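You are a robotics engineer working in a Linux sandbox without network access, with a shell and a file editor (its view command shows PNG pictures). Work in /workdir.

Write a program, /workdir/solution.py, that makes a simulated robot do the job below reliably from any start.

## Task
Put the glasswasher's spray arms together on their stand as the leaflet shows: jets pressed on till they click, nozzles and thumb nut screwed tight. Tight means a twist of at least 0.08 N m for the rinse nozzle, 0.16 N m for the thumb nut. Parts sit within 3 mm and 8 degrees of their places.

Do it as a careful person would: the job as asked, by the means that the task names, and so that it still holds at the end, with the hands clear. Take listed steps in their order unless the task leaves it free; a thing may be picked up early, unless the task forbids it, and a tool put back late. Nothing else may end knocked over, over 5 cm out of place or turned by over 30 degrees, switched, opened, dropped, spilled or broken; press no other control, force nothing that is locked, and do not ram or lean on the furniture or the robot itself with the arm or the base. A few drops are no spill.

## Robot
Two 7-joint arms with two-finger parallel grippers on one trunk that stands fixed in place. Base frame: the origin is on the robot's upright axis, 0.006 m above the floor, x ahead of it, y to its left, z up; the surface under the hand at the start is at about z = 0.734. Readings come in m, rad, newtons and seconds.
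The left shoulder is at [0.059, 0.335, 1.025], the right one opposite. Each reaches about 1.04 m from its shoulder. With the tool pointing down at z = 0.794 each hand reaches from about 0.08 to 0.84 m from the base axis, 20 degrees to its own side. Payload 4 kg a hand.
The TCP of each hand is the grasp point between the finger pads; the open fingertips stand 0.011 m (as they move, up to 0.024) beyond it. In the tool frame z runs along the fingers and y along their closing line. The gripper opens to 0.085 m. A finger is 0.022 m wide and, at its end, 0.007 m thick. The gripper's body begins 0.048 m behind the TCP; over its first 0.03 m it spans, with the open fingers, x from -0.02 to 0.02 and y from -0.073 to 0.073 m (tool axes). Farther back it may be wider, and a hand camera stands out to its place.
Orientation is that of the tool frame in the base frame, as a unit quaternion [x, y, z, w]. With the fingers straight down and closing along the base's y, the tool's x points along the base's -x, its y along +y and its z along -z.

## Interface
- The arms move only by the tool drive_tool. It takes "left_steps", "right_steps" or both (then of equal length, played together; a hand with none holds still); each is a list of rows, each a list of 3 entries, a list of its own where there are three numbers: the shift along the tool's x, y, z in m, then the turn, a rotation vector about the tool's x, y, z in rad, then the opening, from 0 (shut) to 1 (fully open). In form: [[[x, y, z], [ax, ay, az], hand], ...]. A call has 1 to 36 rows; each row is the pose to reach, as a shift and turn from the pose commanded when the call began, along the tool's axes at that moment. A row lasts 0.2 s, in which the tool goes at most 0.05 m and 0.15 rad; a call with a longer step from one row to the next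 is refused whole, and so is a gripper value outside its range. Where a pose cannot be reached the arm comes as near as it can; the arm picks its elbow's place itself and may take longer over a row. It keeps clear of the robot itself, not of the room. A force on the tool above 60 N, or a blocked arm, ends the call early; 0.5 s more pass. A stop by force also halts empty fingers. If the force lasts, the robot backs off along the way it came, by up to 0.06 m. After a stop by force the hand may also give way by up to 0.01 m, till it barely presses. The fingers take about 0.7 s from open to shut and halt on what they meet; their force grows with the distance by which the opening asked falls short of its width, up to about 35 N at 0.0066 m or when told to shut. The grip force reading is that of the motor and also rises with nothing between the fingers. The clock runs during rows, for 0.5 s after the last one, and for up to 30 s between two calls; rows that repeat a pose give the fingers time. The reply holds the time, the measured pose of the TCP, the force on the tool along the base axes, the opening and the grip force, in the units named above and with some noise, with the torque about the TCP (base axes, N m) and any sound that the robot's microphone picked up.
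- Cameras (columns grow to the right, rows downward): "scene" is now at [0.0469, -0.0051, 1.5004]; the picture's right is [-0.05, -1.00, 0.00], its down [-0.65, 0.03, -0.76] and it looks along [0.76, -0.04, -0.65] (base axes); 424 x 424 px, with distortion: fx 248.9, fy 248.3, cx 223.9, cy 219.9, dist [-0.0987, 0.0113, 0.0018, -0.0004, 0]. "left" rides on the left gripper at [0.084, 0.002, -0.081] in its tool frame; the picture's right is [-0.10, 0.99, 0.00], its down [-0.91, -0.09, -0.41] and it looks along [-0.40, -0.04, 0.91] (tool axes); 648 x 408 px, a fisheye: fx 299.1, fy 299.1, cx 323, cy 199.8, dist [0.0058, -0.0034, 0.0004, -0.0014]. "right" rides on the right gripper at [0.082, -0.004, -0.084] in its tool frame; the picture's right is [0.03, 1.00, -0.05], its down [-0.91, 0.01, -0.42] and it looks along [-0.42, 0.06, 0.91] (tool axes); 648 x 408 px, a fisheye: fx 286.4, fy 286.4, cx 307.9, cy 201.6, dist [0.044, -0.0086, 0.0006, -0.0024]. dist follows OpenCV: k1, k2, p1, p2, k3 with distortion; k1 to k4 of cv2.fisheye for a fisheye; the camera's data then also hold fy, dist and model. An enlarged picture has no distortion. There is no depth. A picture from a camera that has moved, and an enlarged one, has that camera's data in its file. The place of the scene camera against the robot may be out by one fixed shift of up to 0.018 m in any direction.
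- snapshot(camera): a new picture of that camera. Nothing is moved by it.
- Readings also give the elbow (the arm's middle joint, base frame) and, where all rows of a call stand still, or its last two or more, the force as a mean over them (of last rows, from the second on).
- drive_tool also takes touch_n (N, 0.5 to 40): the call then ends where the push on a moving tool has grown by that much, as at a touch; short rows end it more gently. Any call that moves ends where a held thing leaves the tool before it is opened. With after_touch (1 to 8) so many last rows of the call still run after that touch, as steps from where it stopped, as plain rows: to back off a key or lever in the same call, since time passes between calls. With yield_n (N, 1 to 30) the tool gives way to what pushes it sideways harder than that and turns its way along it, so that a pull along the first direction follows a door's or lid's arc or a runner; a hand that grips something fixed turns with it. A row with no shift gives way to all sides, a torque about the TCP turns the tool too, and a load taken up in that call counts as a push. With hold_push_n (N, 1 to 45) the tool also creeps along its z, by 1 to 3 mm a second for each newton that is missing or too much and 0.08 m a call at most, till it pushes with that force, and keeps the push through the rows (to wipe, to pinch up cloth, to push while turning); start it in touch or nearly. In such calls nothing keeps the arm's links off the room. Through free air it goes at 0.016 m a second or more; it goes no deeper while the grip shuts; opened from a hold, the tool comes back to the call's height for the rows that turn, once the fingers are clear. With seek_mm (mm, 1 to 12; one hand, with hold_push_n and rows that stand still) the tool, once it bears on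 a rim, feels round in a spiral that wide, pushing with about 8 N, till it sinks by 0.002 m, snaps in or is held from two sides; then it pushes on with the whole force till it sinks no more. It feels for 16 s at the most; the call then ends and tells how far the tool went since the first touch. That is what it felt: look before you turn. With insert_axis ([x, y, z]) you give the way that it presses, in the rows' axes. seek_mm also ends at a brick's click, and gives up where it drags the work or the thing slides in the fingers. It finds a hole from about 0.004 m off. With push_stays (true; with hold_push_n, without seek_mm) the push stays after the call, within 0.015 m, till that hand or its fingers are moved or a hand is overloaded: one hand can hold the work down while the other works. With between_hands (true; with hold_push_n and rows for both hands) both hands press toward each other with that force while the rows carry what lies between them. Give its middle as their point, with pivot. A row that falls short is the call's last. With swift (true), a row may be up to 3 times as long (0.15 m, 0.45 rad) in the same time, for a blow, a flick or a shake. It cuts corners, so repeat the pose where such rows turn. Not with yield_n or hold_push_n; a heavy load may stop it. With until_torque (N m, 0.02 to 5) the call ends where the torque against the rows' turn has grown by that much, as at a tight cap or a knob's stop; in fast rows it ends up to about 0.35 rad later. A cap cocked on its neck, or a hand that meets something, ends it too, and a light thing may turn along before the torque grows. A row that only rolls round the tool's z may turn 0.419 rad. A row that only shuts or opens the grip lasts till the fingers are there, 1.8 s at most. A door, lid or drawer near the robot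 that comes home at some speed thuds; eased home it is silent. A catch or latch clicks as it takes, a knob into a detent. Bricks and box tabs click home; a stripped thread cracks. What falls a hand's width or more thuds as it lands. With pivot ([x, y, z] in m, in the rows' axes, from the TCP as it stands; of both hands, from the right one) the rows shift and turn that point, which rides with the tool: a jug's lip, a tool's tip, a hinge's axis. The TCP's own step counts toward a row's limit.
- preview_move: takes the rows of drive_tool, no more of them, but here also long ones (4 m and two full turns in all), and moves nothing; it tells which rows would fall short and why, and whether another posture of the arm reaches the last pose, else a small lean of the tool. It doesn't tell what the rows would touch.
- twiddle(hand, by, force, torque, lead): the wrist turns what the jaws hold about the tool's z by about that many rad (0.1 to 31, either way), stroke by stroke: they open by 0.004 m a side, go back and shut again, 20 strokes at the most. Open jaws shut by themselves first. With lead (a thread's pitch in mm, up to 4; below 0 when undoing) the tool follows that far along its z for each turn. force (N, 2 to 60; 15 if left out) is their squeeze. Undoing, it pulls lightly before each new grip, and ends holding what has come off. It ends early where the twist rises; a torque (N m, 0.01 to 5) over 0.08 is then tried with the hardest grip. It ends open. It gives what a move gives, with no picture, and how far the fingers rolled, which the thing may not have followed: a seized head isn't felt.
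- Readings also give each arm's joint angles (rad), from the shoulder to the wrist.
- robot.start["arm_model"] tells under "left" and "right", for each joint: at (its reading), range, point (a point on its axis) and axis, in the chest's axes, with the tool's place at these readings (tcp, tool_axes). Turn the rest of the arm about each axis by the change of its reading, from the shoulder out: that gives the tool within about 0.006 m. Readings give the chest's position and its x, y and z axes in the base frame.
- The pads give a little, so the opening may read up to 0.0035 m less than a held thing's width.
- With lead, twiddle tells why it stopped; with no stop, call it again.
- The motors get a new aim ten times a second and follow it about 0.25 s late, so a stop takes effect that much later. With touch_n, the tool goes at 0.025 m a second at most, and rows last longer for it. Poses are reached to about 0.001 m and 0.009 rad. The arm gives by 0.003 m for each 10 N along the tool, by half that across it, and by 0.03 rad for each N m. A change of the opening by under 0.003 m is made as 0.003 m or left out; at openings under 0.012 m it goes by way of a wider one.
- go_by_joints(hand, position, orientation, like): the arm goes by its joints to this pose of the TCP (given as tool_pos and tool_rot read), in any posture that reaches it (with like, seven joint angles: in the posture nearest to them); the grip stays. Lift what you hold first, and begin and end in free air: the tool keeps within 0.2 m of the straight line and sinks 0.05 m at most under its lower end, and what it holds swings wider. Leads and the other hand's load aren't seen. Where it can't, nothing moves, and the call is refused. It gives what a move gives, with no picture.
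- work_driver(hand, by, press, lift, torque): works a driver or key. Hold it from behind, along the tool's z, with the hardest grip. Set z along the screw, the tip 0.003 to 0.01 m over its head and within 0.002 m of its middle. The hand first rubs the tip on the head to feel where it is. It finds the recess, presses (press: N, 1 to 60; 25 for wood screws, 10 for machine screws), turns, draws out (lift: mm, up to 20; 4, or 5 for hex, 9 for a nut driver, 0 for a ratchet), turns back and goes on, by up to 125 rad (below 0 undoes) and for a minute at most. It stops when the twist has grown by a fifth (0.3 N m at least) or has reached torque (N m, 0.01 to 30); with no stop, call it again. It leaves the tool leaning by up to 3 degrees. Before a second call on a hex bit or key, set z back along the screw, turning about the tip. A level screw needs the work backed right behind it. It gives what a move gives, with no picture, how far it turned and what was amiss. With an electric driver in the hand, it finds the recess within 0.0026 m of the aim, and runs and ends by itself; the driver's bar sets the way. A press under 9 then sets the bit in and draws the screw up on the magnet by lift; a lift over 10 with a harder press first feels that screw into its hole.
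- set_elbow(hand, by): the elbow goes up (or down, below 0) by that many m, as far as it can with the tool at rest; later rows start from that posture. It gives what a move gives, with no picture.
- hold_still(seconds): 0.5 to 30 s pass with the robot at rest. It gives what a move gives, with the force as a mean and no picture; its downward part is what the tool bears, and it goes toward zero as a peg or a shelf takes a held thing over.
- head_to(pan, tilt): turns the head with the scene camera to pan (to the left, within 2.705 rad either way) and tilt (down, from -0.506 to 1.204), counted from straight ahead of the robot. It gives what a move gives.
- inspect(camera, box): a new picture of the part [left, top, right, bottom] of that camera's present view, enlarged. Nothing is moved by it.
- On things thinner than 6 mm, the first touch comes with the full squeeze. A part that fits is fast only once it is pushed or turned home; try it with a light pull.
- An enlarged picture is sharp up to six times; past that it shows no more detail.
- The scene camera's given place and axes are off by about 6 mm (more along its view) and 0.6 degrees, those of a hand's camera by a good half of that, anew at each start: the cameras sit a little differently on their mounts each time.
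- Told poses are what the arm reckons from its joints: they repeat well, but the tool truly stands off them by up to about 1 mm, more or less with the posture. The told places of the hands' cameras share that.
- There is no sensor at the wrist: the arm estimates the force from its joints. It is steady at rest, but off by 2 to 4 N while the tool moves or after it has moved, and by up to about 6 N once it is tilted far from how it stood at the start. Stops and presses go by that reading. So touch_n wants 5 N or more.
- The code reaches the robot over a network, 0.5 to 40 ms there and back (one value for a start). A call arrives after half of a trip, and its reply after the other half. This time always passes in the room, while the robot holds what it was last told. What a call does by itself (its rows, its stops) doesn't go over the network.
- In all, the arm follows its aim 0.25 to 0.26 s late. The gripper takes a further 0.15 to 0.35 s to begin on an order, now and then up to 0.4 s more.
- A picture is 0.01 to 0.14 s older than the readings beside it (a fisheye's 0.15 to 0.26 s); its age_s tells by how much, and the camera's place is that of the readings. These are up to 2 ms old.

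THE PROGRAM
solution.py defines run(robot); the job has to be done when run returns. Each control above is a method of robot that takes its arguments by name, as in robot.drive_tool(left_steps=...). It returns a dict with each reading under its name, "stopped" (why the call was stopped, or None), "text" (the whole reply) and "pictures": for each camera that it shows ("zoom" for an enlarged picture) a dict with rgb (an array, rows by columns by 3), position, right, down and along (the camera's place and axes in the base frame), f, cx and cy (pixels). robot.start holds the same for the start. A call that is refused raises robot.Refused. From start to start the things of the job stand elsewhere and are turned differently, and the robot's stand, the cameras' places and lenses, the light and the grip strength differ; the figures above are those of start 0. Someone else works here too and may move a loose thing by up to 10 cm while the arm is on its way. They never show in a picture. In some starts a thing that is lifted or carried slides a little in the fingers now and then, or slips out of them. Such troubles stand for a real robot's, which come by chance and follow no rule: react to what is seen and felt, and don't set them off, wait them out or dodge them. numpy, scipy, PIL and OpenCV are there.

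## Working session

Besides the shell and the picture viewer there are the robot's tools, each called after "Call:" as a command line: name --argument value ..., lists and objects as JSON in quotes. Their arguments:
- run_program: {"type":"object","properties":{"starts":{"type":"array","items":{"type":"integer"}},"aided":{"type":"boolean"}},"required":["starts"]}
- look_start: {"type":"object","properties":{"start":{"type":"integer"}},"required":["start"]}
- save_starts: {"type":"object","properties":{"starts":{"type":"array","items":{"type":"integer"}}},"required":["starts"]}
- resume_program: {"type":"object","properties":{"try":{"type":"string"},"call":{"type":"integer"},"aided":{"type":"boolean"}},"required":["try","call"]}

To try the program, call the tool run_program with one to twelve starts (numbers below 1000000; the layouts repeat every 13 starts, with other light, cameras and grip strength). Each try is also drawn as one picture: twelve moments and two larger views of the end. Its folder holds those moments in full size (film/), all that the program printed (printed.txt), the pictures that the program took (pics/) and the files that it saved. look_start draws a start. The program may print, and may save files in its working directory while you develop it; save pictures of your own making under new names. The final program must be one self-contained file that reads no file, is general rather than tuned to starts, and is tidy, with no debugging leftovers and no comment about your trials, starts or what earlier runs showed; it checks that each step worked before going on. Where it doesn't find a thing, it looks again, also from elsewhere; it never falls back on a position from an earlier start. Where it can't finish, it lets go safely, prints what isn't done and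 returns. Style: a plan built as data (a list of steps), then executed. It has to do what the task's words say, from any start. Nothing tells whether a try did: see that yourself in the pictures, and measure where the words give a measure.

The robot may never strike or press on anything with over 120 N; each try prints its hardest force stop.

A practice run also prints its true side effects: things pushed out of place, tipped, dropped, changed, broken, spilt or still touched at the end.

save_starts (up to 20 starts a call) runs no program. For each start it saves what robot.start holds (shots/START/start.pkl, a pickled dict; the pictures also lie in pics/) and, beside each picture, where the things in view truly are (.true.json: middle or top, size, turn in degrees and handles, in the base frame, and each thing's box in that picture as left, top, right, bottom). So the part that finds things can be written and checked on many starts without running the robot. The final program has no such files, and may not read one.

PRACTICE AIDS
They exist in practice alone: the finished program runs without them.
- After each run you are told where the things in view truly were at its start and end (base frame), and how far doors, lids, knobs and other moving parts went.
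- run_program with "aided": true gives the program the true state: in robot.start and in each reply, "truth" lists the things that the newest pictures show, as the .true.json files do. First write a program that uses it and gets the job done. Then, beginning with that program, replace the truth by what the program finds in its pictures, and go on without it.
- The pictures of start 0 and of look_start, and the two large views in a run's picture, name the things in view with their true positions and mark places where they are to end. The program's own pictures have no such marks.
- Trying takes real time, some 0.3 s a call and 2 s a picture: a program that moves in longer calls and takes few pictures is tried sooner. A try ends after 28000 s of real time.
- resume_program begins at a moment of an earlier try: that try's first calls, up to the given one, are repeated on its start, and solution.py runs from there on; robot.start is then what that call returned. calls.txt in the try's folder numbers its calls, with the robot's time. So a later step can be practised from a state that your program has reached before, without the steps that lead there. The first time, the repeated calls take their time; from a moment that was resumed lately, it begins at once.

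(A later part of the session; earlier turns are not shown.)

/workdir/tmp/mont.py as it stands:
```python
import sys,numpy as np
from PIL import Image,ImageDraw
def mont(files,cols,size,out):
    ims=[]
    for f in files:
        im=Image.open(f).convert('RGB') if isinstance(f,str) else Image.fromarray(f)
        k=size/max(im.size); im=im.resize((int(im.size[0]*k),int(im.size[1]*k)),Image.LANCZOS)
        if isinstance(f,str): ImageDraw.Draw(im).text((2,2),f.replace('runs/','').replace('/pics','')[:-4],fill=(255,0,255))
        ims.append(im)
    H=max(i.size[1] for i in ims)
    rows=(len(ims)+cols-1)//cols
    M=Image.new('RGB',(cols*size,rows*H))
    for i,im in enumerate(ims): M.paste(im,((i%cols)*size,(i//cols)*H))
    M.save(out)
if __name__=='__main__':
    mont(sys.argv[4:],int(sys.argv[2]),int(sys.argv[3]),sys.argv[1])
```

```bash
cd /workdir && P=runs/053_start70/pics && python3 tmp/mont.py tmp/m70.png 4 400 $P/495_zoom.png $P/498_zoom.png $P/513_zoom.png $P/515_zoom.png $P/531_zoom.png $P/536_zoom.png $P/542_zoom.png $P/546_zoom.png; sed -n 525,550p runs/053_start70/calls.txt | cut -c1-200
```

```text
525 912.4 s inspect
526 915.1 s drive_tool
527 916.5 s drive_tool
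528 920.9 s go_by_joints
529 922.2 s drive_tool
530 923.7 s drive_tool
531 923.7 s inspect
532 926.2 s drive_tool
533 930.7 s go_by_joints
534 932.7 s drive_tool
535 932.7 s inspect
536 935.4 s drive_tool
537 936.7 s drive_tool
538 941.1 s go_by_joints
539 942.4 s drive_tool
540 944.0 s drive_tool
541 944.0 s inspect
542 946.5 s drive_tool
543 951.0 s go_by_joints
544 953.1 s drive_tool
545 953.1 s inspect
546 956.0 s drive_tool
547 957.3 s drive_tool
548 961.9 s go_by_joints
```

View /workdir/tmp/m70.png

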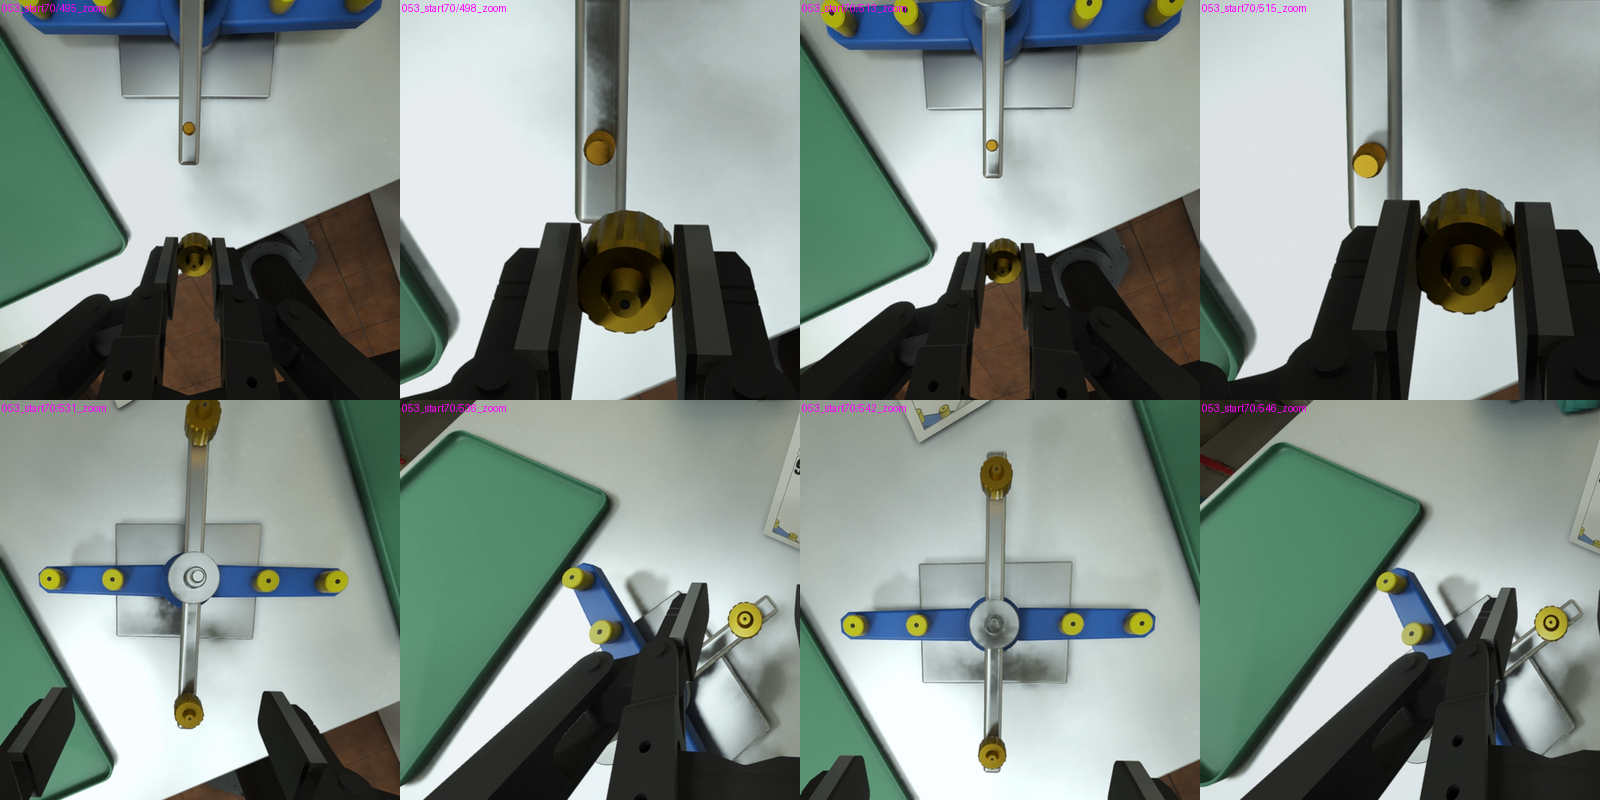

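```bash
cd /workdir && cat src/d_vision.py && sed -n 200,410p src/g_moves.py
```

```text
# ---------------------------------------------------------------- seeing

class Lens:
    """Maps points in a camera's axes (right, down, along) to pixels."""

    def __init__(self, picture):
        self.model, self.dist = picture.get('model'), picture.get('dist')
        self.focus = np.array([picture['f'], picture.get('fy', picture['f'])])
        self.centre = np.array([picture['cx'], picture['cy']])
        self.size = np.array(picture['rgb'].shape[1::-1])

    def pixels(self, points):
        flat = points[..., :2] / np.maximum(points[..., 2:], 0.25 * norm(points[..., :2])[..., None] + 1e-9)
        k, r = self.dist, norm(flat)[..., None] + 1e-12
        if self.model == 'fisheye':
            t = np.arctan(r)
            flat = flat / r * t * (1 + t ** 2 * (k[0] + t ** 2 * (k[1] + t ** 2 * (k[2] + t ** 2 * k[3]))))
        elif k is not None:
            skew = np.array([k[3], k[2]])
            r2 = np.minimum(r, 1.6) ** 2
            flat = flat * (1 + r2 * (k[0] + r2 * (k[1] + r2 * k[4])) + 2 * (flat @ skew)[..., None]) + r2 * skew
        return flat * self.focus + self.centre


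def camera_pose(picture):
    axes = np.column_stack([picture['right'], picture['down'], picture['along']])
    return Pose(picture['position'], Rotation.from_matrix(axes).as_matrix())


def sample(image, pixels):
    """Values of an image at an array (rows, columns, 2) of pixel places."""
    return cv2.remap(image, pixels.astype(np.float32), None, cv2.INTER_LINEAR, borderMode=cv2.BORDER_CONSTANT)


def ramp(value, low, high):
    return np.clip((value - low) / (high - low), 0, 1)


class View:
    """A picture with the pose it was taken from; the blind is what hides things in it."""

    def __init__(self, picture, pose, blind=None):
        self.lens, self.pose, self.blind = Lens(picture), pose, blind or Shape()
        self.rgb = cv2.GaussianBlur(np.asarray(picture['rgb'], np.float32), (0, 0), 0.8)
        tone = 16 * np.sqrt(self.rgb + 8)
        self.dx = cv2.Sobel(tone, cv2.CV_32F, 1, 0, scale=0.125)
        self.dy = cv2.Sobel(tone, cv2.CV_32F, 0, 1, scale=0.125)
        self.grain = max(0.5, float(np.median(np.sqrt((self.dx ** 2 + self.dy ** 2).sum(axis=2)))))
        self.maps = {}

    def behind(self, shape):
        """The same picture with one more shape known to be in the way."""
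        view = copy.copy(self)
        view.blind = self.blind + Shape(hulls=shape.hulls)
        return view

    def pixels(self, points):
        return self.lens.pixels((points - self.pose.p) @ self.pose.R)

    def pixels_per_metre(self, point):
        across = unit(np.cross(point - self.pose.p, self.pose.R[:, 1]))
        return float(norm(self.pixels(point + MM * across) - self.pixels(point))) / MM

    def shows(self, points):
        local = (points - self.pose.p) @ self.pose.R
        pixels = self.lens.pixels(local)
        framed = ((pixels > 3) & (pixels < self.lens.size - 4)).all(axis=1) & (local[:, 2] > 0.53 * norm(local))
        return framed & ~self.blind.hides(points, self.pose.p)

    def trace(self, shape, pose):
        """The shape's edges in the picture: points, pixels, pixel normals, pixel motion per metre."""
        points, tangents = shape.outline(pose.inverse @ self.pose.p)
        points, tangents = pose @ points, tangents @ pose.R.T
        shown = self.shows(points)
        points, tangents = points[shown], tangents[shown]
        pixels, motion = self.motion(points)
        along = unit(np.einsum('nij,nj->ni', motion, tangents) + 1e-9)
        return points, pixels, along[:, ::-1] * [1, -1], motion

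    def share_shown(self, shape, pose):
        return self.shows(pose @ shape.outline(pose.inverse @ self.pose.p)[0]).mean()

    def face(self, shape, pose):
        points = pose @ shape.face(pose.inverse @ self.pose.p)
        return points[self.shows(points)]

    def motion(self, points):
        pixels = self.pixels(points)
        return pixels, np.stack([self.pixels(points + 1e-5 * axis) - pixels for axis in (X, Y, Z)], axis=2) / 1e-5

    def edge_field(self, blur):
        """Edge direction as a doubled-angle vector, of length one where the edge is clear."""
        blur = max(1, round(blur))
        if blur not in self.maps:
            xx, yy, xy = ((a * b).sum(axis=2) for a, b in ((self.dx, self.dx), (self.dy, self.dy), (self.dx, self.dy)))
            field = np.dstack([xx - yy, 2 * xy]) / (xx + yy + (3 * self.grain) ** 2)[..., None]
            self.maps[blur] = cv2.GaussianBlur(field, (0, 0), blur) * math.hypot(1, blur / 2)
        return self.maps[blur]

    def nearest_edges(self, pixels, normals, spread):
        """For each pixel, the offset along its normal of the likeliest edge, and how likely it is."""
        reach = int(2.5 * spread) + 4
        steps = np.arange(-reach, reach + 1.0)
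        tangents = normals[:, ::-1] * [1, -1]
        line = pixels[:, None] + steps[:, None] * normals[:, None]
        dx, dy = (sum(sample(d, line + t * tangents[:, None]) for t in (-1.5, 0, 1.5)) / 3 for d in (self.dx, self.dy))
        across = norm(dx * normals[:, None, :1] + dy * normals[:, None, 1:])
        aligned = across ** 2 / ((dx ** 2 + dy ** 2).sum(axis=2) + 1e-9)
        before, here, after = across[:, 2:-4], across[:, 3:-3], across[:, 4:-2]
        peak = (here >= before) & (here > after)
        offset = steps[3:-3] + peak * (before - after) / np.minimum(2 * (before - 2 * here + after), -1e-6)
        sharp = (here - np.minimum(across[:, :-6], across[:, 6:])).clip(min=0) ** 2
        clear = peak * sharp / (sharp + (2 * self.grain) ** 2) * aligned[:, 3:-3] ** 6
        likely = clear * np.exp(-0.5 * (offset / spread) ** 2)
        best = (np.arange(len(pixels)), (likely * here ** 0.15).argmax(axis=1))
        return offset[best], likely[best]

    def support(self, shape, pose):
        """The pixels of the shape's edges, and how well the picture bears each of them out."""
        points, pixels, normals, _ = self.trace(shape, pose)
        if not len(points):
            return pixels, np.zeros(0)
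        spread = max(0.9, 0.35 * MM * self.pixels_per_metre(points.mean(axis=0)))
        return pixels, self.nearest_edges(pixels, normals, spread)[1]

    def weakest_side(self, shape, pose):
        """How well the picture bears out the worst half of the shape's edges."""
        pixels, support = self.support(shape, pose)
        if not len(pixels):
            return 0.0
        along = pixels @ spokes(12)[:, :2].T
        halves = along >= (along.min(axis=0) + along.max(axis=0)) / 2
        return float((support @ halves / halves.sum(axis=0)).min())

    def colour(self, name):
        """How well each pixel goes with a colour, from 0 to 1. The palest pixels tell the camera's cast."""
        if name not in self.maps:
            r, g, b = np.moveaxis(np.log(self.rgb + 6), 2, 0)
            grey = ramp(np.maximum(abs(r - g), abs(g - b)), 0.45, 0.28)
            light = g - np.median(g)
            cast = np.median((g - r)[g >= np.percentile(g, 80)])
            self.maps[name] = {
                'green': lambda: ramp(g - r - cast, 0.12, 0.24) * ramp(g - b, -0.24, -0.12),
                'blue': lambda: ramp(b - r, 0.1, 0.25) * ramp(b - g, 0.02, 0.14),
                'yellow': lambda: ramp(r - b, 0.2, 0.42) * ramp(r - g, 0.45, 0.3) * ramp(r - g, -0.3, -0.15),
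                'brass': lambda: ramp(r - b, 0.1, 0.38) * ramp(r - g, -0.15, 0.0),
                'white': lambda: grey * ramp(light, -0.6, -0.2),
                'steel': lambda: grey * ramp(light, -1.2, -0.7),
                'black': lambda: grey * ramp(g, math.log(145), math.log(95)),
            }[name]().astype(np.float32)
        return self.maps[name]


def in_sight(views, shape, pose):
    """Whether the pictures should show enough of a shape to find it by."""
    return max(view.share_shown(shape, pose) for view in views) > 0.15


def match(views, shape, pose, colour=None):
    """The share of the shape's edges that the pictures bear out, less if its face has not the colour."""
    edges, paint = [], []
    for view in views:
        edges.extend(view.support(shape, pose)[1])
        points = view.face(shape, pose) if colour else []
        if len(points):
            paint.extend(sample(view.colour(colour), view.pixels(points)[None])[0])
    return float(sum(edges) / max(len(edges), 24) * (0.3 + 0.7 * np.mean(paint) if paint else 1))


def fit(views, shape, pose, slack, spreads=(1.2, 0.6, 0.3)):
    """Pulls a pose on to the pictures' edges.

    slack: how far it is expected to be out along and about its own axes.
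    spreads: how far off, in mm, edges are looked for in each round.
    """
    slack = np.maximum(np.asarray(slack, float), 1e-7)
    start, change = pose, np.zeros(6)
    for spread in np.repeat(spreads, 3):
        weight, pull = np.diag(slack ** -2), -change / slack ** 2
        for view in views:
            points, pixels, normals, motion = view.trace(shape, pose)
            if len(points) < 8:
                continue
            density = view.pixels_per_metre(points.mean(axis=0))
            offset, likely = view.nearest_edges(pixels, normals, max(0.9, spread * MM * density))
            rate = np.einsum('ni,nij->nj', normals, motion)
            rate = np.c_[rate @ start.R, np.cross(points - pose.p, rate) @ start.R]
            trust = likely * min(1, 60 / len(points)) / max(0.5, 0.6 * spread * MM * density) ** 2
            weight += rate.T @ (rate * trust[:, None])
            pull += rate.T @ (offset * trust)
        change += np.linalg.solve(weight, pull)
        pose = start @ Pose(change[:3], turn(change[3:]))
    return pose


def sweep(view, shape, pose, shifts, step, colour=None):
    """Rough scores of a shape at many shifts of one pose."""
    points, pixels, normals, motion = view.trace(shape, pose)
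    if len(points) < 8:
        return np.zeros(len(shifts))
    some = np.unique(np.linspace(0, len(points) - 1, 90).astype(int))
    pixels, normals, motion = pixels[some], normals[some], motion[some]
    field = view.edge_field(0.5 * step * view.pixels_per_metre(points.mean(axis=0)))
    found = sample(field, pixels + (motion @ shifts.T).transpose(2, 0, 1))
    wanted = np.c_[normals[:, 0] ** 2 - normals[:, 1] ** 2, 2 * normals[:, 0] * normals[:, 1]]
    scores = found.reshape(len(shifts), -1) @ wanted.ravel() / max(len(some), 30)
    if colour:
        pixels, motion = view.motion(view.face(shape, pose))
        if len(pixels):
            paint = sample(view.colour(colour), pixels + (motion @ shifts.T).transpose(2, 0, 1))
            scores *= 0.2 + 0.8 * paint.mean(axis=1)
    return scores


def search(views, shape, poses, shifts, step, slack, colour=None, keep=4, apart=0.0):
    """The best fits among all shifts of the poses, begun that far apart, as (score, pose), best first."""
    rough = []
    for pose in poses:
        scores = sum(sweep(view, shape, pose, shifts, step, colour) for view in views)
        for _ in range(3 if len(poses) > keep else keep):
            best = scores.argmax()
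            rough.append((scores[best], pose + shifts[best]))
            scores[norm(shifts - shifts[best]) < max(apart, 2.5 * step)] = -1
    probe = shape.edges[::max(1, len(shape.edges) // 7), 0]
    starts = []
    for _, pose in ranked(rough, best_first=True):
        if all(norm(pose @ probe - other @ probe).max() > max(apart, 2.4 * step) for other in starts):
            starts.append(pose)
        if len(starts) == keep:
            break
    found = []
    for pose in starts:
        pose = fit(views, shape, pose, slack, (0.8 * step / MM, 0.6, 0.3))
        found.append((match(views, shape, pose, colour), pose))
    return ranked(found, best_first=True)


            bench.table += state[8] - kind.height * state[9] - bench.floor(state[6:9])[2]
            bench.size, bench.measured = bench.size * state[9], True
            bench.kit = make_kit(bench.size)

    def holds(self, kind, best_lean):
        """The ways to hold an upright part, as (cost, hold)."""
        across, size, holds = 2 * kind.radius, self.bench.size, []
        for lean in LEANS:
            grips = [(0, 0, 0, 3 * MM, across)]
            if kind.round:
                grips += [(6 + abs(x), x * MM, 0, 3 * MM, across) for x in (-6, -3, 3, 6)]
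            else:
                places, width, _ = BAR_GRIPS[kind.name]
                grips += [(25 * abs(skew), 0, skew, 3 * MM, across) for skew in (-0.1, 0.1, -0.2, 0.2)]
                grips += [(3, side * places[0] * size, 0, 3 * MM, width * size) for side in (-1, 1)]
            if kind.height > 21.5 * MM:
                grips.append((2 + 20 * lean ** 2, 0, 0, TRAY_RIM - TRAY_FLOOR + 2 * MM, across))
            awkward = ((lean - best_lean) / 0.3) ** 2
            holds += [(cost + awkward, Hold(upright(x * X, skew) @ grip_pose(width, lean, low), width))
                      for cost, x, skew, low, width in grips]
        return holds

    def tipping_holds(self, part):
        """The ways to hold a round part so as to tip it, or by its ends if it lies level, as (cost, hold)."""
        kind, rest = part.kind, part.kind.rest(part.tilt)
        grips = [(0, yaw, 2 * kind.radius) for yaw in (0, math.pi)]
        if abs(part.tilt - LYING) < 0.1:
            grips += [(2, yaw, kind.height) for yaw in (-math.pi / 2, math.pi / 2)]
        low = (rest @ (kind.height / 2 * Z))[2] - min(kind.height / 2, kind.radius) + 2 * MM
        return [(cost + (lean / 0.7) ** 2 + (x / 4) ** 2,
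                 Hold(rest.inverse @ upright(ORIGIN, yaw) @ (grip_pose(width, lean, low) + x * MM * X), width))
                for (cost, yaw, width), lean, x in itertools.product(grips, TIPPING_LEANS, (-7, -4, 0, 4, 7))]

    def choose_grasp(self, part, holds, goals, headroom):
        """The cheapest way to take a part, in one of the holds, to one of the goals, given as (cost, pose)."""
        obstacles, goals, best = self.bench.obstacles(part), ranked(goals), Grasp(math.inf)
        for (awkward, hold), arm in itertools.product(ranked(holds), self.hands):
            effort = awkward + 10 * norm(part.pose.p - arm.shoulder)
            body = arm.body(hold.width + PLAY)
            start = effort < best.cost and cheapest(
                (effort + self.cost(arm, pose @ hold.pose, body, obstacles, 50 * MM), pose)
                for pose in part.likenesses())
            for extra, goal in goals if start else []:
                if start[0] + extra >= best.cost:
                    break
                cost = start[0] + extra + self.cost(arm, goal @ hold.pose, body, obstacles, headroom)
                if cost < best.cost and all(arm.posture(pose @ hold.pose) is not None for pose in (start[1], goal)):
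                    best = Grasp(cost, arm, part, start[1], hold, goal)
        return best

    def choose_stance(self, part, hold_at, gap, turns):
        """The hand and grip for working on a fitted part that needs so many turns.

        Returns the arm, its pose reckoned from the part's top, and how far it can swing clockwise from there.
        """
        obstacles, home, options = self.bench.obstacles(part), self.bench.point(part.seat, part.seat.z), []
        for arm, lean in itertools.product(self.hands, LEANS):
            body, yaws = arm.body(gap), arm.bearing(home) + np.linspace(-1.5, 1.5, 31)
            costs = np.array([self.cost(arm, upright(home, yaw) @ hold_at(lean), body, obstacles, 35 * MM)
                              for yaw in yaws])
            if turns and part.seat.x:
                costs[abs(wrap(yaws - part.parent.pose.yaw, math.pi)) > ALONG_THE_ARM] = math.inf
            effort = 3 * lean + 0.3 * arm.parked
            for last, first in itertools.combinations(range(len(yaws)), 2):
                swing = min(yaws[first] - yaws[last], LONGEST_STROKE)
                cost = effort + costs[last:first + 1].mean() + 3 * turns / swing
                options.append((cost, arm, lean, yaws[first], swing))
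        if not cheapest(options):
            raise Trouble(f'no hand can get at the {part.kind.name}')
        _, arm, lean, yaw, swing = cheapest(options)
        return arm, upright(-part.kind.height * Z, yaw) @ hold_at(lean), swing

    def close_in(self, arm, pose, later=()):
        """Lowers the open fingers round something, with the elbow set for the poses that come later."""
        height = arm.aim.p[2] - pose.p[2]
        arm.tuck([*arm.line(arm.aim, pose), *later])
        arm.follow(arm.line(arm.aim, pose + height * Z) + [pose + (height - 4 * MM) * Z])
        if arm.feel(pose, 8, 3 * MM) and norm(arm.pose.p - pose.p) > 2 * MM:
            self.snags.append(pose)
            raise Trouble('the fingers met something on their way down')

    def pick(self, grasp):
        """Takes up a loose part."""
        _, arm, part, part.pose, hold, _ = grasp
        kind = part.kind
        self.travel(arm, part.pose @ hold.pose + (np.ptp((part.pose @ kind.core.edges[:, 0])[:, 2]) + 14 * MM) * Z)
        arm.open(max(hold.width, 2 * kind.radius) + PLAY)
        self.bench.check_loose(part, arm.look_at(part.middle, kind.radius * (1 if kind.round else 2) + 14 * MM))
        arm.open(hold.width + PLAY)
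        self.close_in(arm, part.pose @ hold.pose)
        part.came_from = part.pose
        arm.shut_on(hold.width)
        part.attach(arm)
        part.local += -(part.local @ hold.pose.p)[1] * Y
        arm.held, arm.held_width = part, hold.width
        arm.lift(20 * MM, 7 * MM)

    def choose_pair(self, part, tray, width):
        """A hand to grip a spray arm near one end and a hand to press on its tray, each with its pose."""
        obstacles, pulls, presses, options = self.bench.obstacles(), [], [], []
        for arm, lean in itertools.product(self.hands, LEANS):
            for pose, side in itertools.product(part.likenesses(), (-1, 1)):
                pose = pose @ Pose(side * (part.kind.half_length - 32 * MM) * X) @ grip_pose(width, lean, 2.5 * MM)
                pulls.append((self.cost(arm, pose, arm.body(width + PLAY), obstacles, 50 * MM) + 3 * lean, arm, pose))
        for arm, shift in itertools.product(self.arms, grid(0.04, 0.02)):
            spot, fist = self.bench.floor(tray.mean(axis=0) + shift), arm.body(0)
            for lean, twist in itertools.product(LEANS, (0, -0.4, 0.4)):
                pose = upright(spot, arm.bearing(spot) + twist) @ push_pose(lean, 4 * MM)
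                presses.append((self.cost(arm, pose, fist, obstacles, 50 * MM) + 3 * lean, arm, pose))
        for pull, press in itertools.product(ranked(pulls)[:8], presses):
            cost = pull[0] + press[0] + 100 * norm(pull[2].p - press[2].p)
            if pull[1] is not press[1] and math.isfinite(cost):
                one, other = pull[1].footprint(pull[2], width + PLAY), press[1].footprint(press[2], 0)
                room = -max(inside(convex(one), other).max(), inside(convex(other), one).max())
                options.append((cost + (0.05 / room if room > 15 * MM else math.inf), pull[1:], press[1:]))
        if not cheapest(options):
            raise Trouble(f'the {part.kind.name} is jammed in its tray, with no room for both hands')
        return cheapest(options)[1:]

    def pull_free(self, part):
        """Draws one end of a jammed spray arm up while the other hand holds the tray down, and lays it on the rim."""
        bench, width = self.bench, BAR_GRIPS[part.kind.name][1] * self.bench.size
        tray = bench.jammed_in(part)
        (arm, grip), (helper, rest) = self.choose_pair(part, tray, width)
        hold = part.pose.inverse @ grip
        self.travel(arm, grip + 45 * MM * Z)
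        arm.open(FULL_GAP)
        bench.check_loose(part, arm.look(part.points))
        arm.open(width + PLAY)
        grip, outward = part.pose @ hold, np.sign(hold.p[0]) * part.pose.R[:, 0]
        self.close_in(arm, grip)
        helper.open(0)
        self.travel(helper, rest + 25 * MM * Z, arm)
        if not helper.feel(rest + -16 * MM * Z):
            raise Trouble('the floor of the tray is not to be felt')
        helper.hold_down(HOLD_DOWN)
        arm.shut_on(width)
        arm.draw_out(PULL)
        raised = arm.pose.p[2] - grip.p[2]
        arm.glide(arm.aim + 12 * MM * outward, 3 * MM)
        arm.feel(arm.aim + -raised * Z, 5)
        arm.open(width + PLAY)
        arm.lift(45 * MM)
        helper.ease_off(-Z)
        self.park(helper)
        slope = (TRAY_RIM - TRAY_FLOOR) / (2 * part.kind.half_length)
        heel = part.pose.p - part.kind.half_length * outward
        part.pose = part.pose.turned(slope * np.cross(outward, Z), heel) + 12 * MM * outward
        bench.loose = [other for other in bench.loose if other is part or inside(tray, other.middle) < 0]

    def let_go(self, arm, parent=None, pose=None):
        part, arm.held = arm.held, None
        arm.relax()
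        part.attach(parent, pose)
        arm.open(arm.held_width + PLAY)

    def set_down(self, arm, pose):
        """Puts the held part down on the bench at about a pose."""
        part = arm.held
        tool = pose @ part.local.inverse
        self.travel(arm, tool + 25 * MM * Z)
        arm.feel(tool + -2 * MM * Z, 6)
        self.let_go(arm)
        arm.lift(45 * MM, 10 * MM)

    def shove(self, thing, grips, width, shift, angle):
        """Grips a thing of the assembly, slides it by a shift and swings it by an angle round the spindle.

        grips: frames on the thing, on the line between the fingers at the height of their lowest corner.
        """
        bench = self.bench

        def moved(pose, share):
            return pose.turned(share * angle * Z, bench.stand.pose.p) + share * shift

        moving = [other for other in bench.things if other.rides_on(bench.stand if norm(shift) else thing)]
        everything, resting = bench.obstacles(), bench.obstacles(*moving)
        options = []
        for arm in self.hands:
            body = arm.body(width + PLAY)
            for grip, lean in itertools.product(grips, LEANS):
                hold = grip @ grip_pose(width, lean, 0)
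                pose = thing.pose @ hold
                cost = self.cost(arm, pose, body, everything, 60 * MM) + (lean / 0.5) ** 2 + 0.5 * arm.parked
                for share in (0.33, 0.67, 1):
                    cost += self.cost(arm, moved(pose, share), body, resting, 60 * MM) / 3 if math.isfinite(cost) else 0
                options.append((cost, arm, hold, grip))
        if not cheapest(options):
            raise Trouble(f'no hand can get hold of the {thing.kind.name}')
        _, arm, hold, grip = cheapest(options)
        arm.open(width + PLAY)
        over = self.clear_of(thing.pose @ hold + 45 * MM * Z, arm.body(0), everything, 15 * MM)
        self.travel(arm, arm.within_reach(over))
        expected = thing.pose @ grip.p
        bench.track([arm.look(bench.assembly().skin[:, 0])])
        if norm(thing.pose @ grip.p - expected) > 8 * MM:
            raise Trouble(f'the {thing.kind.name} has moved')
        level = upright(thing.pose @ grip.p, (thing.pose @ grip).yaw) @ grip.inverse @ hold
        count = 4 + int(norm(shift) / (4 * MM) + abs(angle) / 0.05)
        path = [moved(level, (i + 1) / count) for i in range(count)]
        self.close_in(arm, level, path)
        arm.shut_on(width)
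        arm.drive(path)
        arm.relax()
        carried = bench.stand if norm(shift) else thing
        carried.pose = moved(carried.pose, 1)
        arm.open(width + PLAY)
        arm.lift(over.p[2] - level.p[2], 10 * MM)
        return arm
```

```bash
cd /workdir && cat src/e_arm.py && cat tmp/dev.py && cat runs/053_start70/pics/536_zoom.json && cat runs/053_start66/printed.txt
```

```text
# ---------------------------------------------------------------- the arms

WRIST_TO_TCP, REACH, ELBOW_IN, ELBOW_ROOM = 0.309, 0.722, 0.15, 0.055
ROLL_LIMITS, DRAWN_IN = (1.5, 2.9, 2.9), (-0.2, ELBOW_IN, 2.35)


class Link:
    """Calls the robot and keeps its newest readings."""

    def __init__(self, robot):
        self.robot, self.readings, self.clicks = robot, robot.start, 0

    def call(self, control, **arguments):
        try:
            reply = getattr(self.robot, control)(**arguments)
        except self.robot.Refused as refusal:
            raise Trouble(f'{control} was refused: {refusal}') from refusal
        if 't' in reply:
            self.readings = reply
        self.clicks += any(sound in str(reply.get('heard')) for sound in ('snap', 'click'))
        return reply


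class Arm:
    """One arm with its gripper and its camera."""

    def __init__(self, link, side):
        self.link, self.side = link, side
        start = link.robot.start
        model, chest = start['arm_model'][side], Pose(start['chest position'], np.transpose(start['chest axes']))
        self.rest, self.limits = np.array(model['at']), np.array(model['range'])
        self.joint_points, self.joint_axes = chest @ model['point'], unit(np.array(model['axis'])) @ chest.R.T
        self.rest_pose = chest @ Pose(model['tcp'], np.transpose(model['tool_axes']))
        self.shoulder = np.r_[self.joint_points[0, :2], self.joint_points[1, 2]]
        picture = start['pictures'].get(side) or link.call('snapshot', camera=side)['pictures'][side]
        self.lens, self.mount = Lens(picture), self.pose.inverse @ camera_pose(picture)
        self.wrist = wrist_shape(self.mount.p)
        self.mount_error, self.calibrated, self.aim = Pose(), False, self.pose
        self.opening, self.held, self.held_width, self.parked = FULL_GAP, None, 0.0, False
        self.area = None

    def reading(self, name):
        return np.array(self.link.readings[f'{self.side}_{name}'])

    @property
    def pose(self):
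        return Pose(self.reading('tool_pos'), Rotation.from_quat(self.reading('tool_rot')).as_matrix())

    @property
    def gap(self):
        return float(self.reading('finger_gap'))

    @property
    def angles(self):
        return self.reading('joint angles')

    @property
    def lag(self):
        """How far the tool stands over its aim. The arm is springy, so this is a good measure of force."""
        return self.pose.p[2] - self.aim.p[2]

    @property
    def load(self):
        return np.array([self.reading('contact_force'), self.reading('ft_torque')])

    @property
    def empty(self):
        return not self.held or self.gap < 0.4 * self.held_width

    @property
    def wound(self):
        """Whether the wrist has flipped over or gone round, so that it has little room to turn."""
        angles = self.posture(self.aim)
        return angles is None or abs(angles - self.angles)[6] > 2

    @property
    def camera(self):
        return self.mount @ self.mount_error

    def body(self, gap=None):
        """The hand with what it holds, in the tool's frame."""
        shape = finger_shape(self.gap if gap is None else gap) + self.wrist
        return shape + self.held.kind.shape.at(self.held.local) if self.held else shape

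    def footprint(self, pose, gap):
        """Points that cover the hand at a pose and its arm, as seen from above."""
        limb = np.linspace(pose @ (-WRIST_TO_TCP * Z), self.shoulder, 12)[:, None] + 50 * MM * spokes(8)
        return np.vstack([pose @ self.body(gap).skin[:, 0], *limb]) * [1, 1, 0]

    def bearing(self, point):
        return bearing(point - self.shoulder)

    def twist(self, pose):
        """How far the camera is turned from the side of the hand that faces away from the shoulder."""
        return wrap(math.atan2(pose.R[0, 1], -pose.R[1, 1]) - self.bearing(pose.p))

    def stretch(self, pose):
        return float(norm(pose @ (-WRIST_TO_TCP * Z) - self.shoulder))

    def jut(self, pose):
        """How far the hand stands out of the work area, beyond which there may be a wall."""
        return max(0.0, -inside(self.area, pose @ self.wrist.skin[:, 0]).min())

    def within_reach(self, pose):
        """The pose, drawn level toward the shoulder if the arm is too short for it."""
        wrist = pose @ (-WRIST_TO_TCP * Z) - self.shoulder
        excess = norm(wrist[:2]) - math.sqrt((REACH + 4 * MM) ** 2 - wrist[2] ** 2)
        return pose + -max(excess, 0) * heading(bearing(wrist))

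    def forward(self, angles):
        """The tool's pose at some joint angles, how it moves with each joint, and the elbow's place."""
        moved, points, axes = Pose(), [], []
        for point, axis, change in zip(self.joint_points, self.joint_axes, angles - self.rest):
            points.append(moved @ point)
            axes.append(moved.R @ axis)
            moved = moved.turned(axes[-1] * change, points[-1])
        pose = moved @ self.rest_pose
        return pose, np.c_[np.cross(axes, pose.p - points), axes].T, points[3]

    def solve(self, angles, pose, free=1):
        """The joint angles for a pose that the least motion leads to, as the arm itself picks them, or None."""
        for _ in range(50):
            now, rates, _ = self.forward(angles)
            miss, rates = np.r_[pose.p - now.p, turn_vector(pose.R @ now.R.T)], rates * free
            if abs(miss).max() < 3e-4:
                return angles
            change = rates.T @ np.linalg.solve(rates @ rates.T + 1e-4 * np.eye(6), miss)
            angles = np.clip(angles + change * min(1, 0.3 / abs(change).max()), *(self.limits + [0.08, -0.08]).T)
        return None

    def posture(self, pose):
        """Joint angles for a pose with the elbow up and a little inward, or None."""
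        sense = self.joint_axes[0, 2]
        guess = [sense * self.bearing(pose @ (-WRIST_TO_TCP * Z)), 0.7, ELBOW_IN, 1.0, 0, 1.2, sense * self.twist(pose)]
        return self.solve(np.array(guess), pose, np.arange(7) != 2)

    def clear_run(self, angles, poses):
        """Through how many of the poses the wrist would keep off its stops, and the elbow up and clear of any wall."""
        as_reckoned = self.forward(angles)[0] @ self.aim.inverse
        for count, pose in enumerate(poses):
            found = self.solve(angles, as_reckoned @ pose)
            angles = angles if found is None else found
            inward = math.sin(angles[1]) * math.sin(angles[2])
            swung_out = inward < 0.02 and inside(self.area, self.forward(angles)[2]) < ELBOW_ROOM
            if swung_out or not -0.4 < inward < 0.72 or (abs(angles[2::2]) > ROLL_LIMITS).any():
                return count
        return len(poses)

    def tuck(self, poses):
        """Swings the elbow, with the tool at rest in free air, so that it stays clear longest along the poses."""
        here, rates, _ = self.forward(self.angles)
        trails = [([self.angles], sense * np.linalg.svd(rates)[2][-1]) for sense in (1, -1)]
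        longest, hops = self.clear_run(self.angles, poses), []
        while trails and longest < len(poses):
            trail, way = trails.pop(0)
            angles = self.solve(trail[-1] + 0.2 * way / abs(way).max(), here)
            if angles is not None and len(trail) < 12 and norm(angles - trail[-1]) > 0.1:
                trails.append((trail + [angles], angles - trail[-1]))
                run = self.clear_run(angles, poses)
                if run > longest:
                    longest, hops = run, trail[1:] + [angles]
        for angles in hops:
            if not self.hop(self.aim, angles):
                break

    def line(self, start, goal, step=25 * MM, angle=0.1):
        """Poses from start (left out) to goal; the hand turns the way that does not wind up the wrist."""
        spin = self.twist(goal) - self.twist(start) + wrap(self.bearing(goal.p) - self.bearing(start.p))
        if abs(wrap(spin)) < 0.5:
            spin = wrap(spin)
        tilt = turn_vector(turn(-spin * Z) @ goal.R @ start.R.T)
        count = math.ceil(max(1, norm(goal.p - start.p) / step, (abs(spin) + norm(tilt)) / angle))
        return [Pose(start.p + t * (goal.p - start.p), turn(t * spin * Z) @ turn(t * tilt) @ start.R)
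                for t in np.arange(1, count + 1) / count]

    def route(self, start, goal, step=25 * MM, angle=0.1):
        """A line, bent toward the middle of the work area where the hand would jut out on the way."""
        allowed, middle = max(self.jut(start), self.jut(goal)), self.area.mean(axis=0)
        return [pose + max(0.0, self.jut(pose) - allowed) * heading(bearing(middle - pose.p))
                for pose in self.line(start, goal, step, angle)]

    def drive(self, poses, **stops):
        """Goes through the poses, in one row each where that will do; returns why it was stopped, or None."""
        path = [self.aim]
        for pose in poses:
            last, step = path[-1], path[-1].inverse @ pose
            count = 1 + int(max(norm(step.p) / 0.045, norm(turn_vector(step.R)) / 0.14))
            path += [last.toward(pose, (i + 1) / count) for i in range(count)]
        for first in range(1, len(path), 36):
            batch = path[first:first + 36]
            steps = [self.aim.inverse @ pose for pose in batch]
            steps = [[step.p.tolist(), turn_vector(step.R).tolist(), self.opening / FULL_GAP] for step in steps]
            stopped = self.link.call('drive_tool', **{f'{self.side}_steps': steps}, **stops)['stopped']
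            miss = batch[-1].inverse @ self.pose
            if not stopped and (norm(miss.p) > 30 * MM or norm(turn_vector(miss.R)) > 0.15):
                stopped = 'the hand has fallen short of its aim'
            self.aim = self.pose if stopped else batch[-1]
            if self.held and self.empty:
                raise Trouble(f'the {self.held.kind.name} is no longer between the fingers')
            if stopped:
                return stopped
        return None

    def expect_no_stop(self, stopped):
        if stopped:
            raise Trouble(f'the {self.side} arm was stopped: {stopped}')

    def follow(self, poses):
        """Goes through free air and comes to rest."""
        self.expect_no_stop(self.drive(poses + poses[-1:]))
        self.aim = self.aim.toward(self.pose, 0.3 if norm(self.pose.p - self.aim.p) < 2 * MM else 1)

    def follow_tucked(self, poses):
        """Goes through free air, and halts to set the elbow or the wrist right wherever that is called for."""
        count = self.clear_run(self.angles, poses)
        while poses:
            if count:
                self.follow(poses[:count])
            poses = poses[count:]
            if poses and abs(self.angles[4::2]).max() > 2.5 and self.wound:
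                self.unwind()
            self.tuck(poses)
            count = max(2, self.clear_run(self.angles, poses))

    def glide(self, goal, step=25 * MM, angle=0.1):
        self.follow(self.line(self.aim, goal, step, angle))

    def upward(self, height, step):
        return [self.within_reach(pose) for pose in self.line(self.aim, self.aim + height * Z, step)]

    def lift(self, height, step=15 * MM):
        self.follow(self.upward(height, step))

    def feel(self, goal, force=7, step=1.5 * MM):
        """Goes slowly toward a pose; tells whether a touch ended the move."""
        return bool(self.drive(self.line(self.aim, goal, step), touch_n=force))

    def bear_on(self, goal):
        """Goes down toward a pose till the hand bears lightly on something."""
        if self.feel(goal):
            for pose in self.line(self.aim, goal, 2 * MM):
                if self.drive([pose]) or self.lag > 4.5 * MM:
                    break

    def push(self, way, force, rows, shift=ORIGIN, **options):
        """Lets the tool creep along a way till it pushes with a force, while its aim goes by a shift."""
        poses = [self.aim + share * shift for share in np.linspace(0, 1, rows)]
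        self.drive(poses, hold_push_n=force, insert_axis=(way @ self.aim.R).tolist(), **options)

    def hold_down(self, force):
        """Bears down and stays so; gives way to any sideways force, which would slide the work."""
        unloaded = self.load[0]
        for share in (0.35, 0.7, 1, 1):
            self.push(-Z, share * force, 7, 0.8 * MM * (self.load[0] - unloaded) * [1, 1, 0], push_stays=True)

    def ease_off(self, way):
        """Ends a push, and takes up the aim that it has crept to."""
        self.push(way, 4, 7)
        self.aim = self.pose + 3 * MM * way

    def draw_out(self, stretch):
        """Pulls steadily up on what the fingers grip, with the aim that far over the tool, till it gives."""
        gap = self.gap
        for _ in range(80):
            self.drive(self.line(self.aim, self.aim + (stretch + self.lag) * Z, 2 * MM))
            self.drive([self.aim] * 12)
            if self.gap < gap / 2:
                raise Trouble('the fingers have slipped off')
            if self.lag > -3 * MM:
                return
        self.relax()
        raise Trouble('a steady pull does not free the part')

    def held_from(self, way):
        """Tries a small step and takes it back; tells whether something holds the hand from going that way."""
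        aim, start = self.aim, self.pose
        self.drive([aim + step * MM * way for step in (2, 4, 6, 6)])
        moved = (self.pose.p - start.p) @ way
        self.drive([aim + step * MM * way for step in (3, 0)])
        return moved < 3.3 * MM

    def relax(self):
        """Takes off most of the force with which the hand bears on something."""
        if norm(self.pose.p - self.aim.p) > 2 * MM:
            self.drive([self.aim.toward(self.pose, 0.8)])

    def hop(self, goal, angles):
        """Goes to a pose by the joints; tells whether there was a way."""
        try:
            reply = self.link.call('go_by_joints', hand=self.side, position=goal.p.tolist(),
                                   orientation=Rotation.from_matrix(goal.R).as_quat().tolist(), like=angles.tolist())
        except Trouble:
            return False
        self.aim = self.pose if reply['stopped'] else goal
        self.expect_no_stop(reply['stopped'])
        return True

    def swing_out(self, way):
        """How much farther than at its ends the hand would jut out on a way through some joint angles."""
        steps = np.vstack([np.linspace(one, other, 9) for one, other in zip([self.angles] + way, way)])
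        juts = [self.jut(self.forward(angles)[0]) for angles in steps]
        return max(juts) - max(juts[0], juts[-1])

    def leap(self, goal, allowed):
        """Goes by the joints to a pose unless the hand would swing out too far; tells whether it did.

        Where the wrist straightens on the way, the arm may be drawn in meanwhile.
        """
        angles = self.posture(goal)
        if angles is None:
            return False
        halfway = (self.angles + angles) / 2
        halfway[1:4] = DRAWN_IN
        swing = self.swing_out([angles])
        if abs(halfway[5]) < 0.6 and self.swing_out([halfway, angles]) < min(swing - 8 * MM, allowed):
            return self.hop(self.forward(halfway)[0], halfway) and self.hop(goal, angles)
        return swing < allowed and self.hop(goal, angles)

    def jump(self, goal):
        """Goes to a pose high over the work."""
        if not self.leap(goal, math.inf if self.wound else 8 * MM):
            self.follow_tucked(self.route(self.aim, goal))

    def unwind(self):
        """Goes up to the shoulder's height, sets the wrist right there and comes back."""
        here = self.aim
        self.drive(self.upward(max(0.0, self.shoulder[2] - here.p[2]), 25 * MM))
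        self.leap(self.aim, math.inf)
        self.glide(here)

    def open(self, gap):
        gap = float(np.clip(gap, 0, FULL_GAP))
        if gap != self.opening or self.gap < gap - 3 * MM:
            self.opening = gap
            self.drive([self.aim] * 2)

    def shut_on(self, width):
        self.open(0)
        if not 0.94 * width - 3.5 * MM < self.gap < width + 2.5 * MM:
            raise Trouble(f'the fingers shut to {self.gap / MM:.0f} mm on something {width / MM:.0f} mm wide')

    def look(self, points=None):
        """An enlarged picture of the points, or the camera's whole view."""
        if points is None:
            picture = self.link.call('snapshot', camera=self.side)['pictures'][self.side]
        else:
            pixels = np.clip(self.lens.pixels((self.pose @ self.camera).inverse @ points), 0, self.lens.size)
            low, high = pixels.min(axis=0), pixels.max(axis=0)
            half = int(np.clip((high - low).max() / 2 + 14, 54, self.lens.size.min() / 2))
            u, v = np.clip((low + high) / 2, half, self.lens.size - half).astype(int).tolist()
            box = [u - half, v - half, u + half, v + half]
            picture = self.link.call('inspect', camera=self.side, box=box)['pictures']['zoom']
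        return View(picture, camera_pose(picture) @ self.mount_error, finger_shape(self.gap).at(self.pose))

    def look_at(self, point, radius):
        return self.look(point + radius * spokes(8))


import glob,pickle,sys,time
sys.path.insert(0,'/workdir/tmp')
from mont import mont
for _f in sorted(glob.glob('/workdir/src/[a-y]_*.py')): exec(compile(open(_f).read(),_f,'exec'))
np.set_printoptions(precision=4,suppress=True,linewidth=180)
def draw(view,items,crop=True,up=1):
    im=np.ascontiguousarray(view.raw if hasattr(view,'raw') else view.rgb).astype(np.uint8); im=cv2.resize(im,None,fx=up,fy=up,interpolation=cv2.INTER_CUBIC); allp=[]
    for k,(sh,po) in enumerate(items):
        px=(view.trace(sh,po)[1]+0.5)*up-0.5; allp+=list(px)
        for u,v in px: cv2.circle(im,(int(round(u*16)),int(round(v*16))),16,[(255,0,0),(255,0,255),(0,255,255),(255,128,0)][k%4],-1,cv2.LINE_AA,4)
    if crop and allp:
        a=np.array(allp); c=(a.min(0)+a.max(0))/2; h=(a.max(0)-a.min(0)).max()/2+20
        im=cv2.getRectSubPix(im,(int(2*h),int(2*h)),tuple(map(float,c)))
    return im
def truth(e,name,near=None):
    c=[t for t in e['truth'] if t['name']==name]
    if near is not None: c.sort(key=lambda t:np.linalg.norm(np.array(t['centre'])[:2]-near[:2]))
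    t=c[0]; return upright([*t['centre'][:2],t['foot_top_z'][0]],np.radians(t['yaw']))
def toolpose(e):
    r=e['read']; h=e['cam']; return Pose(r[h+'_tool_pos'],Rotation.from_quat(r[h+'_tool_rot']).as_matrix())
{"position": [0.7898, -0.043, 1.0225], "right": [0.4562, -0.8888, -0.0438], "down": [-0.8338, -0.4099, -0.3697], "along": [0.3107, 0.2053, -0.9281], "f": 422.2, "cx": 553.6, "cy": 226.2, "age_s": 0.158}put on the wash arm: the left arm was stopped: stopped in row 4 (left hand): the force on the tool passed its limit at 60 N (the readings are from after the stop); the commanded pose is now the measured one
The spray arms are assembled.
```

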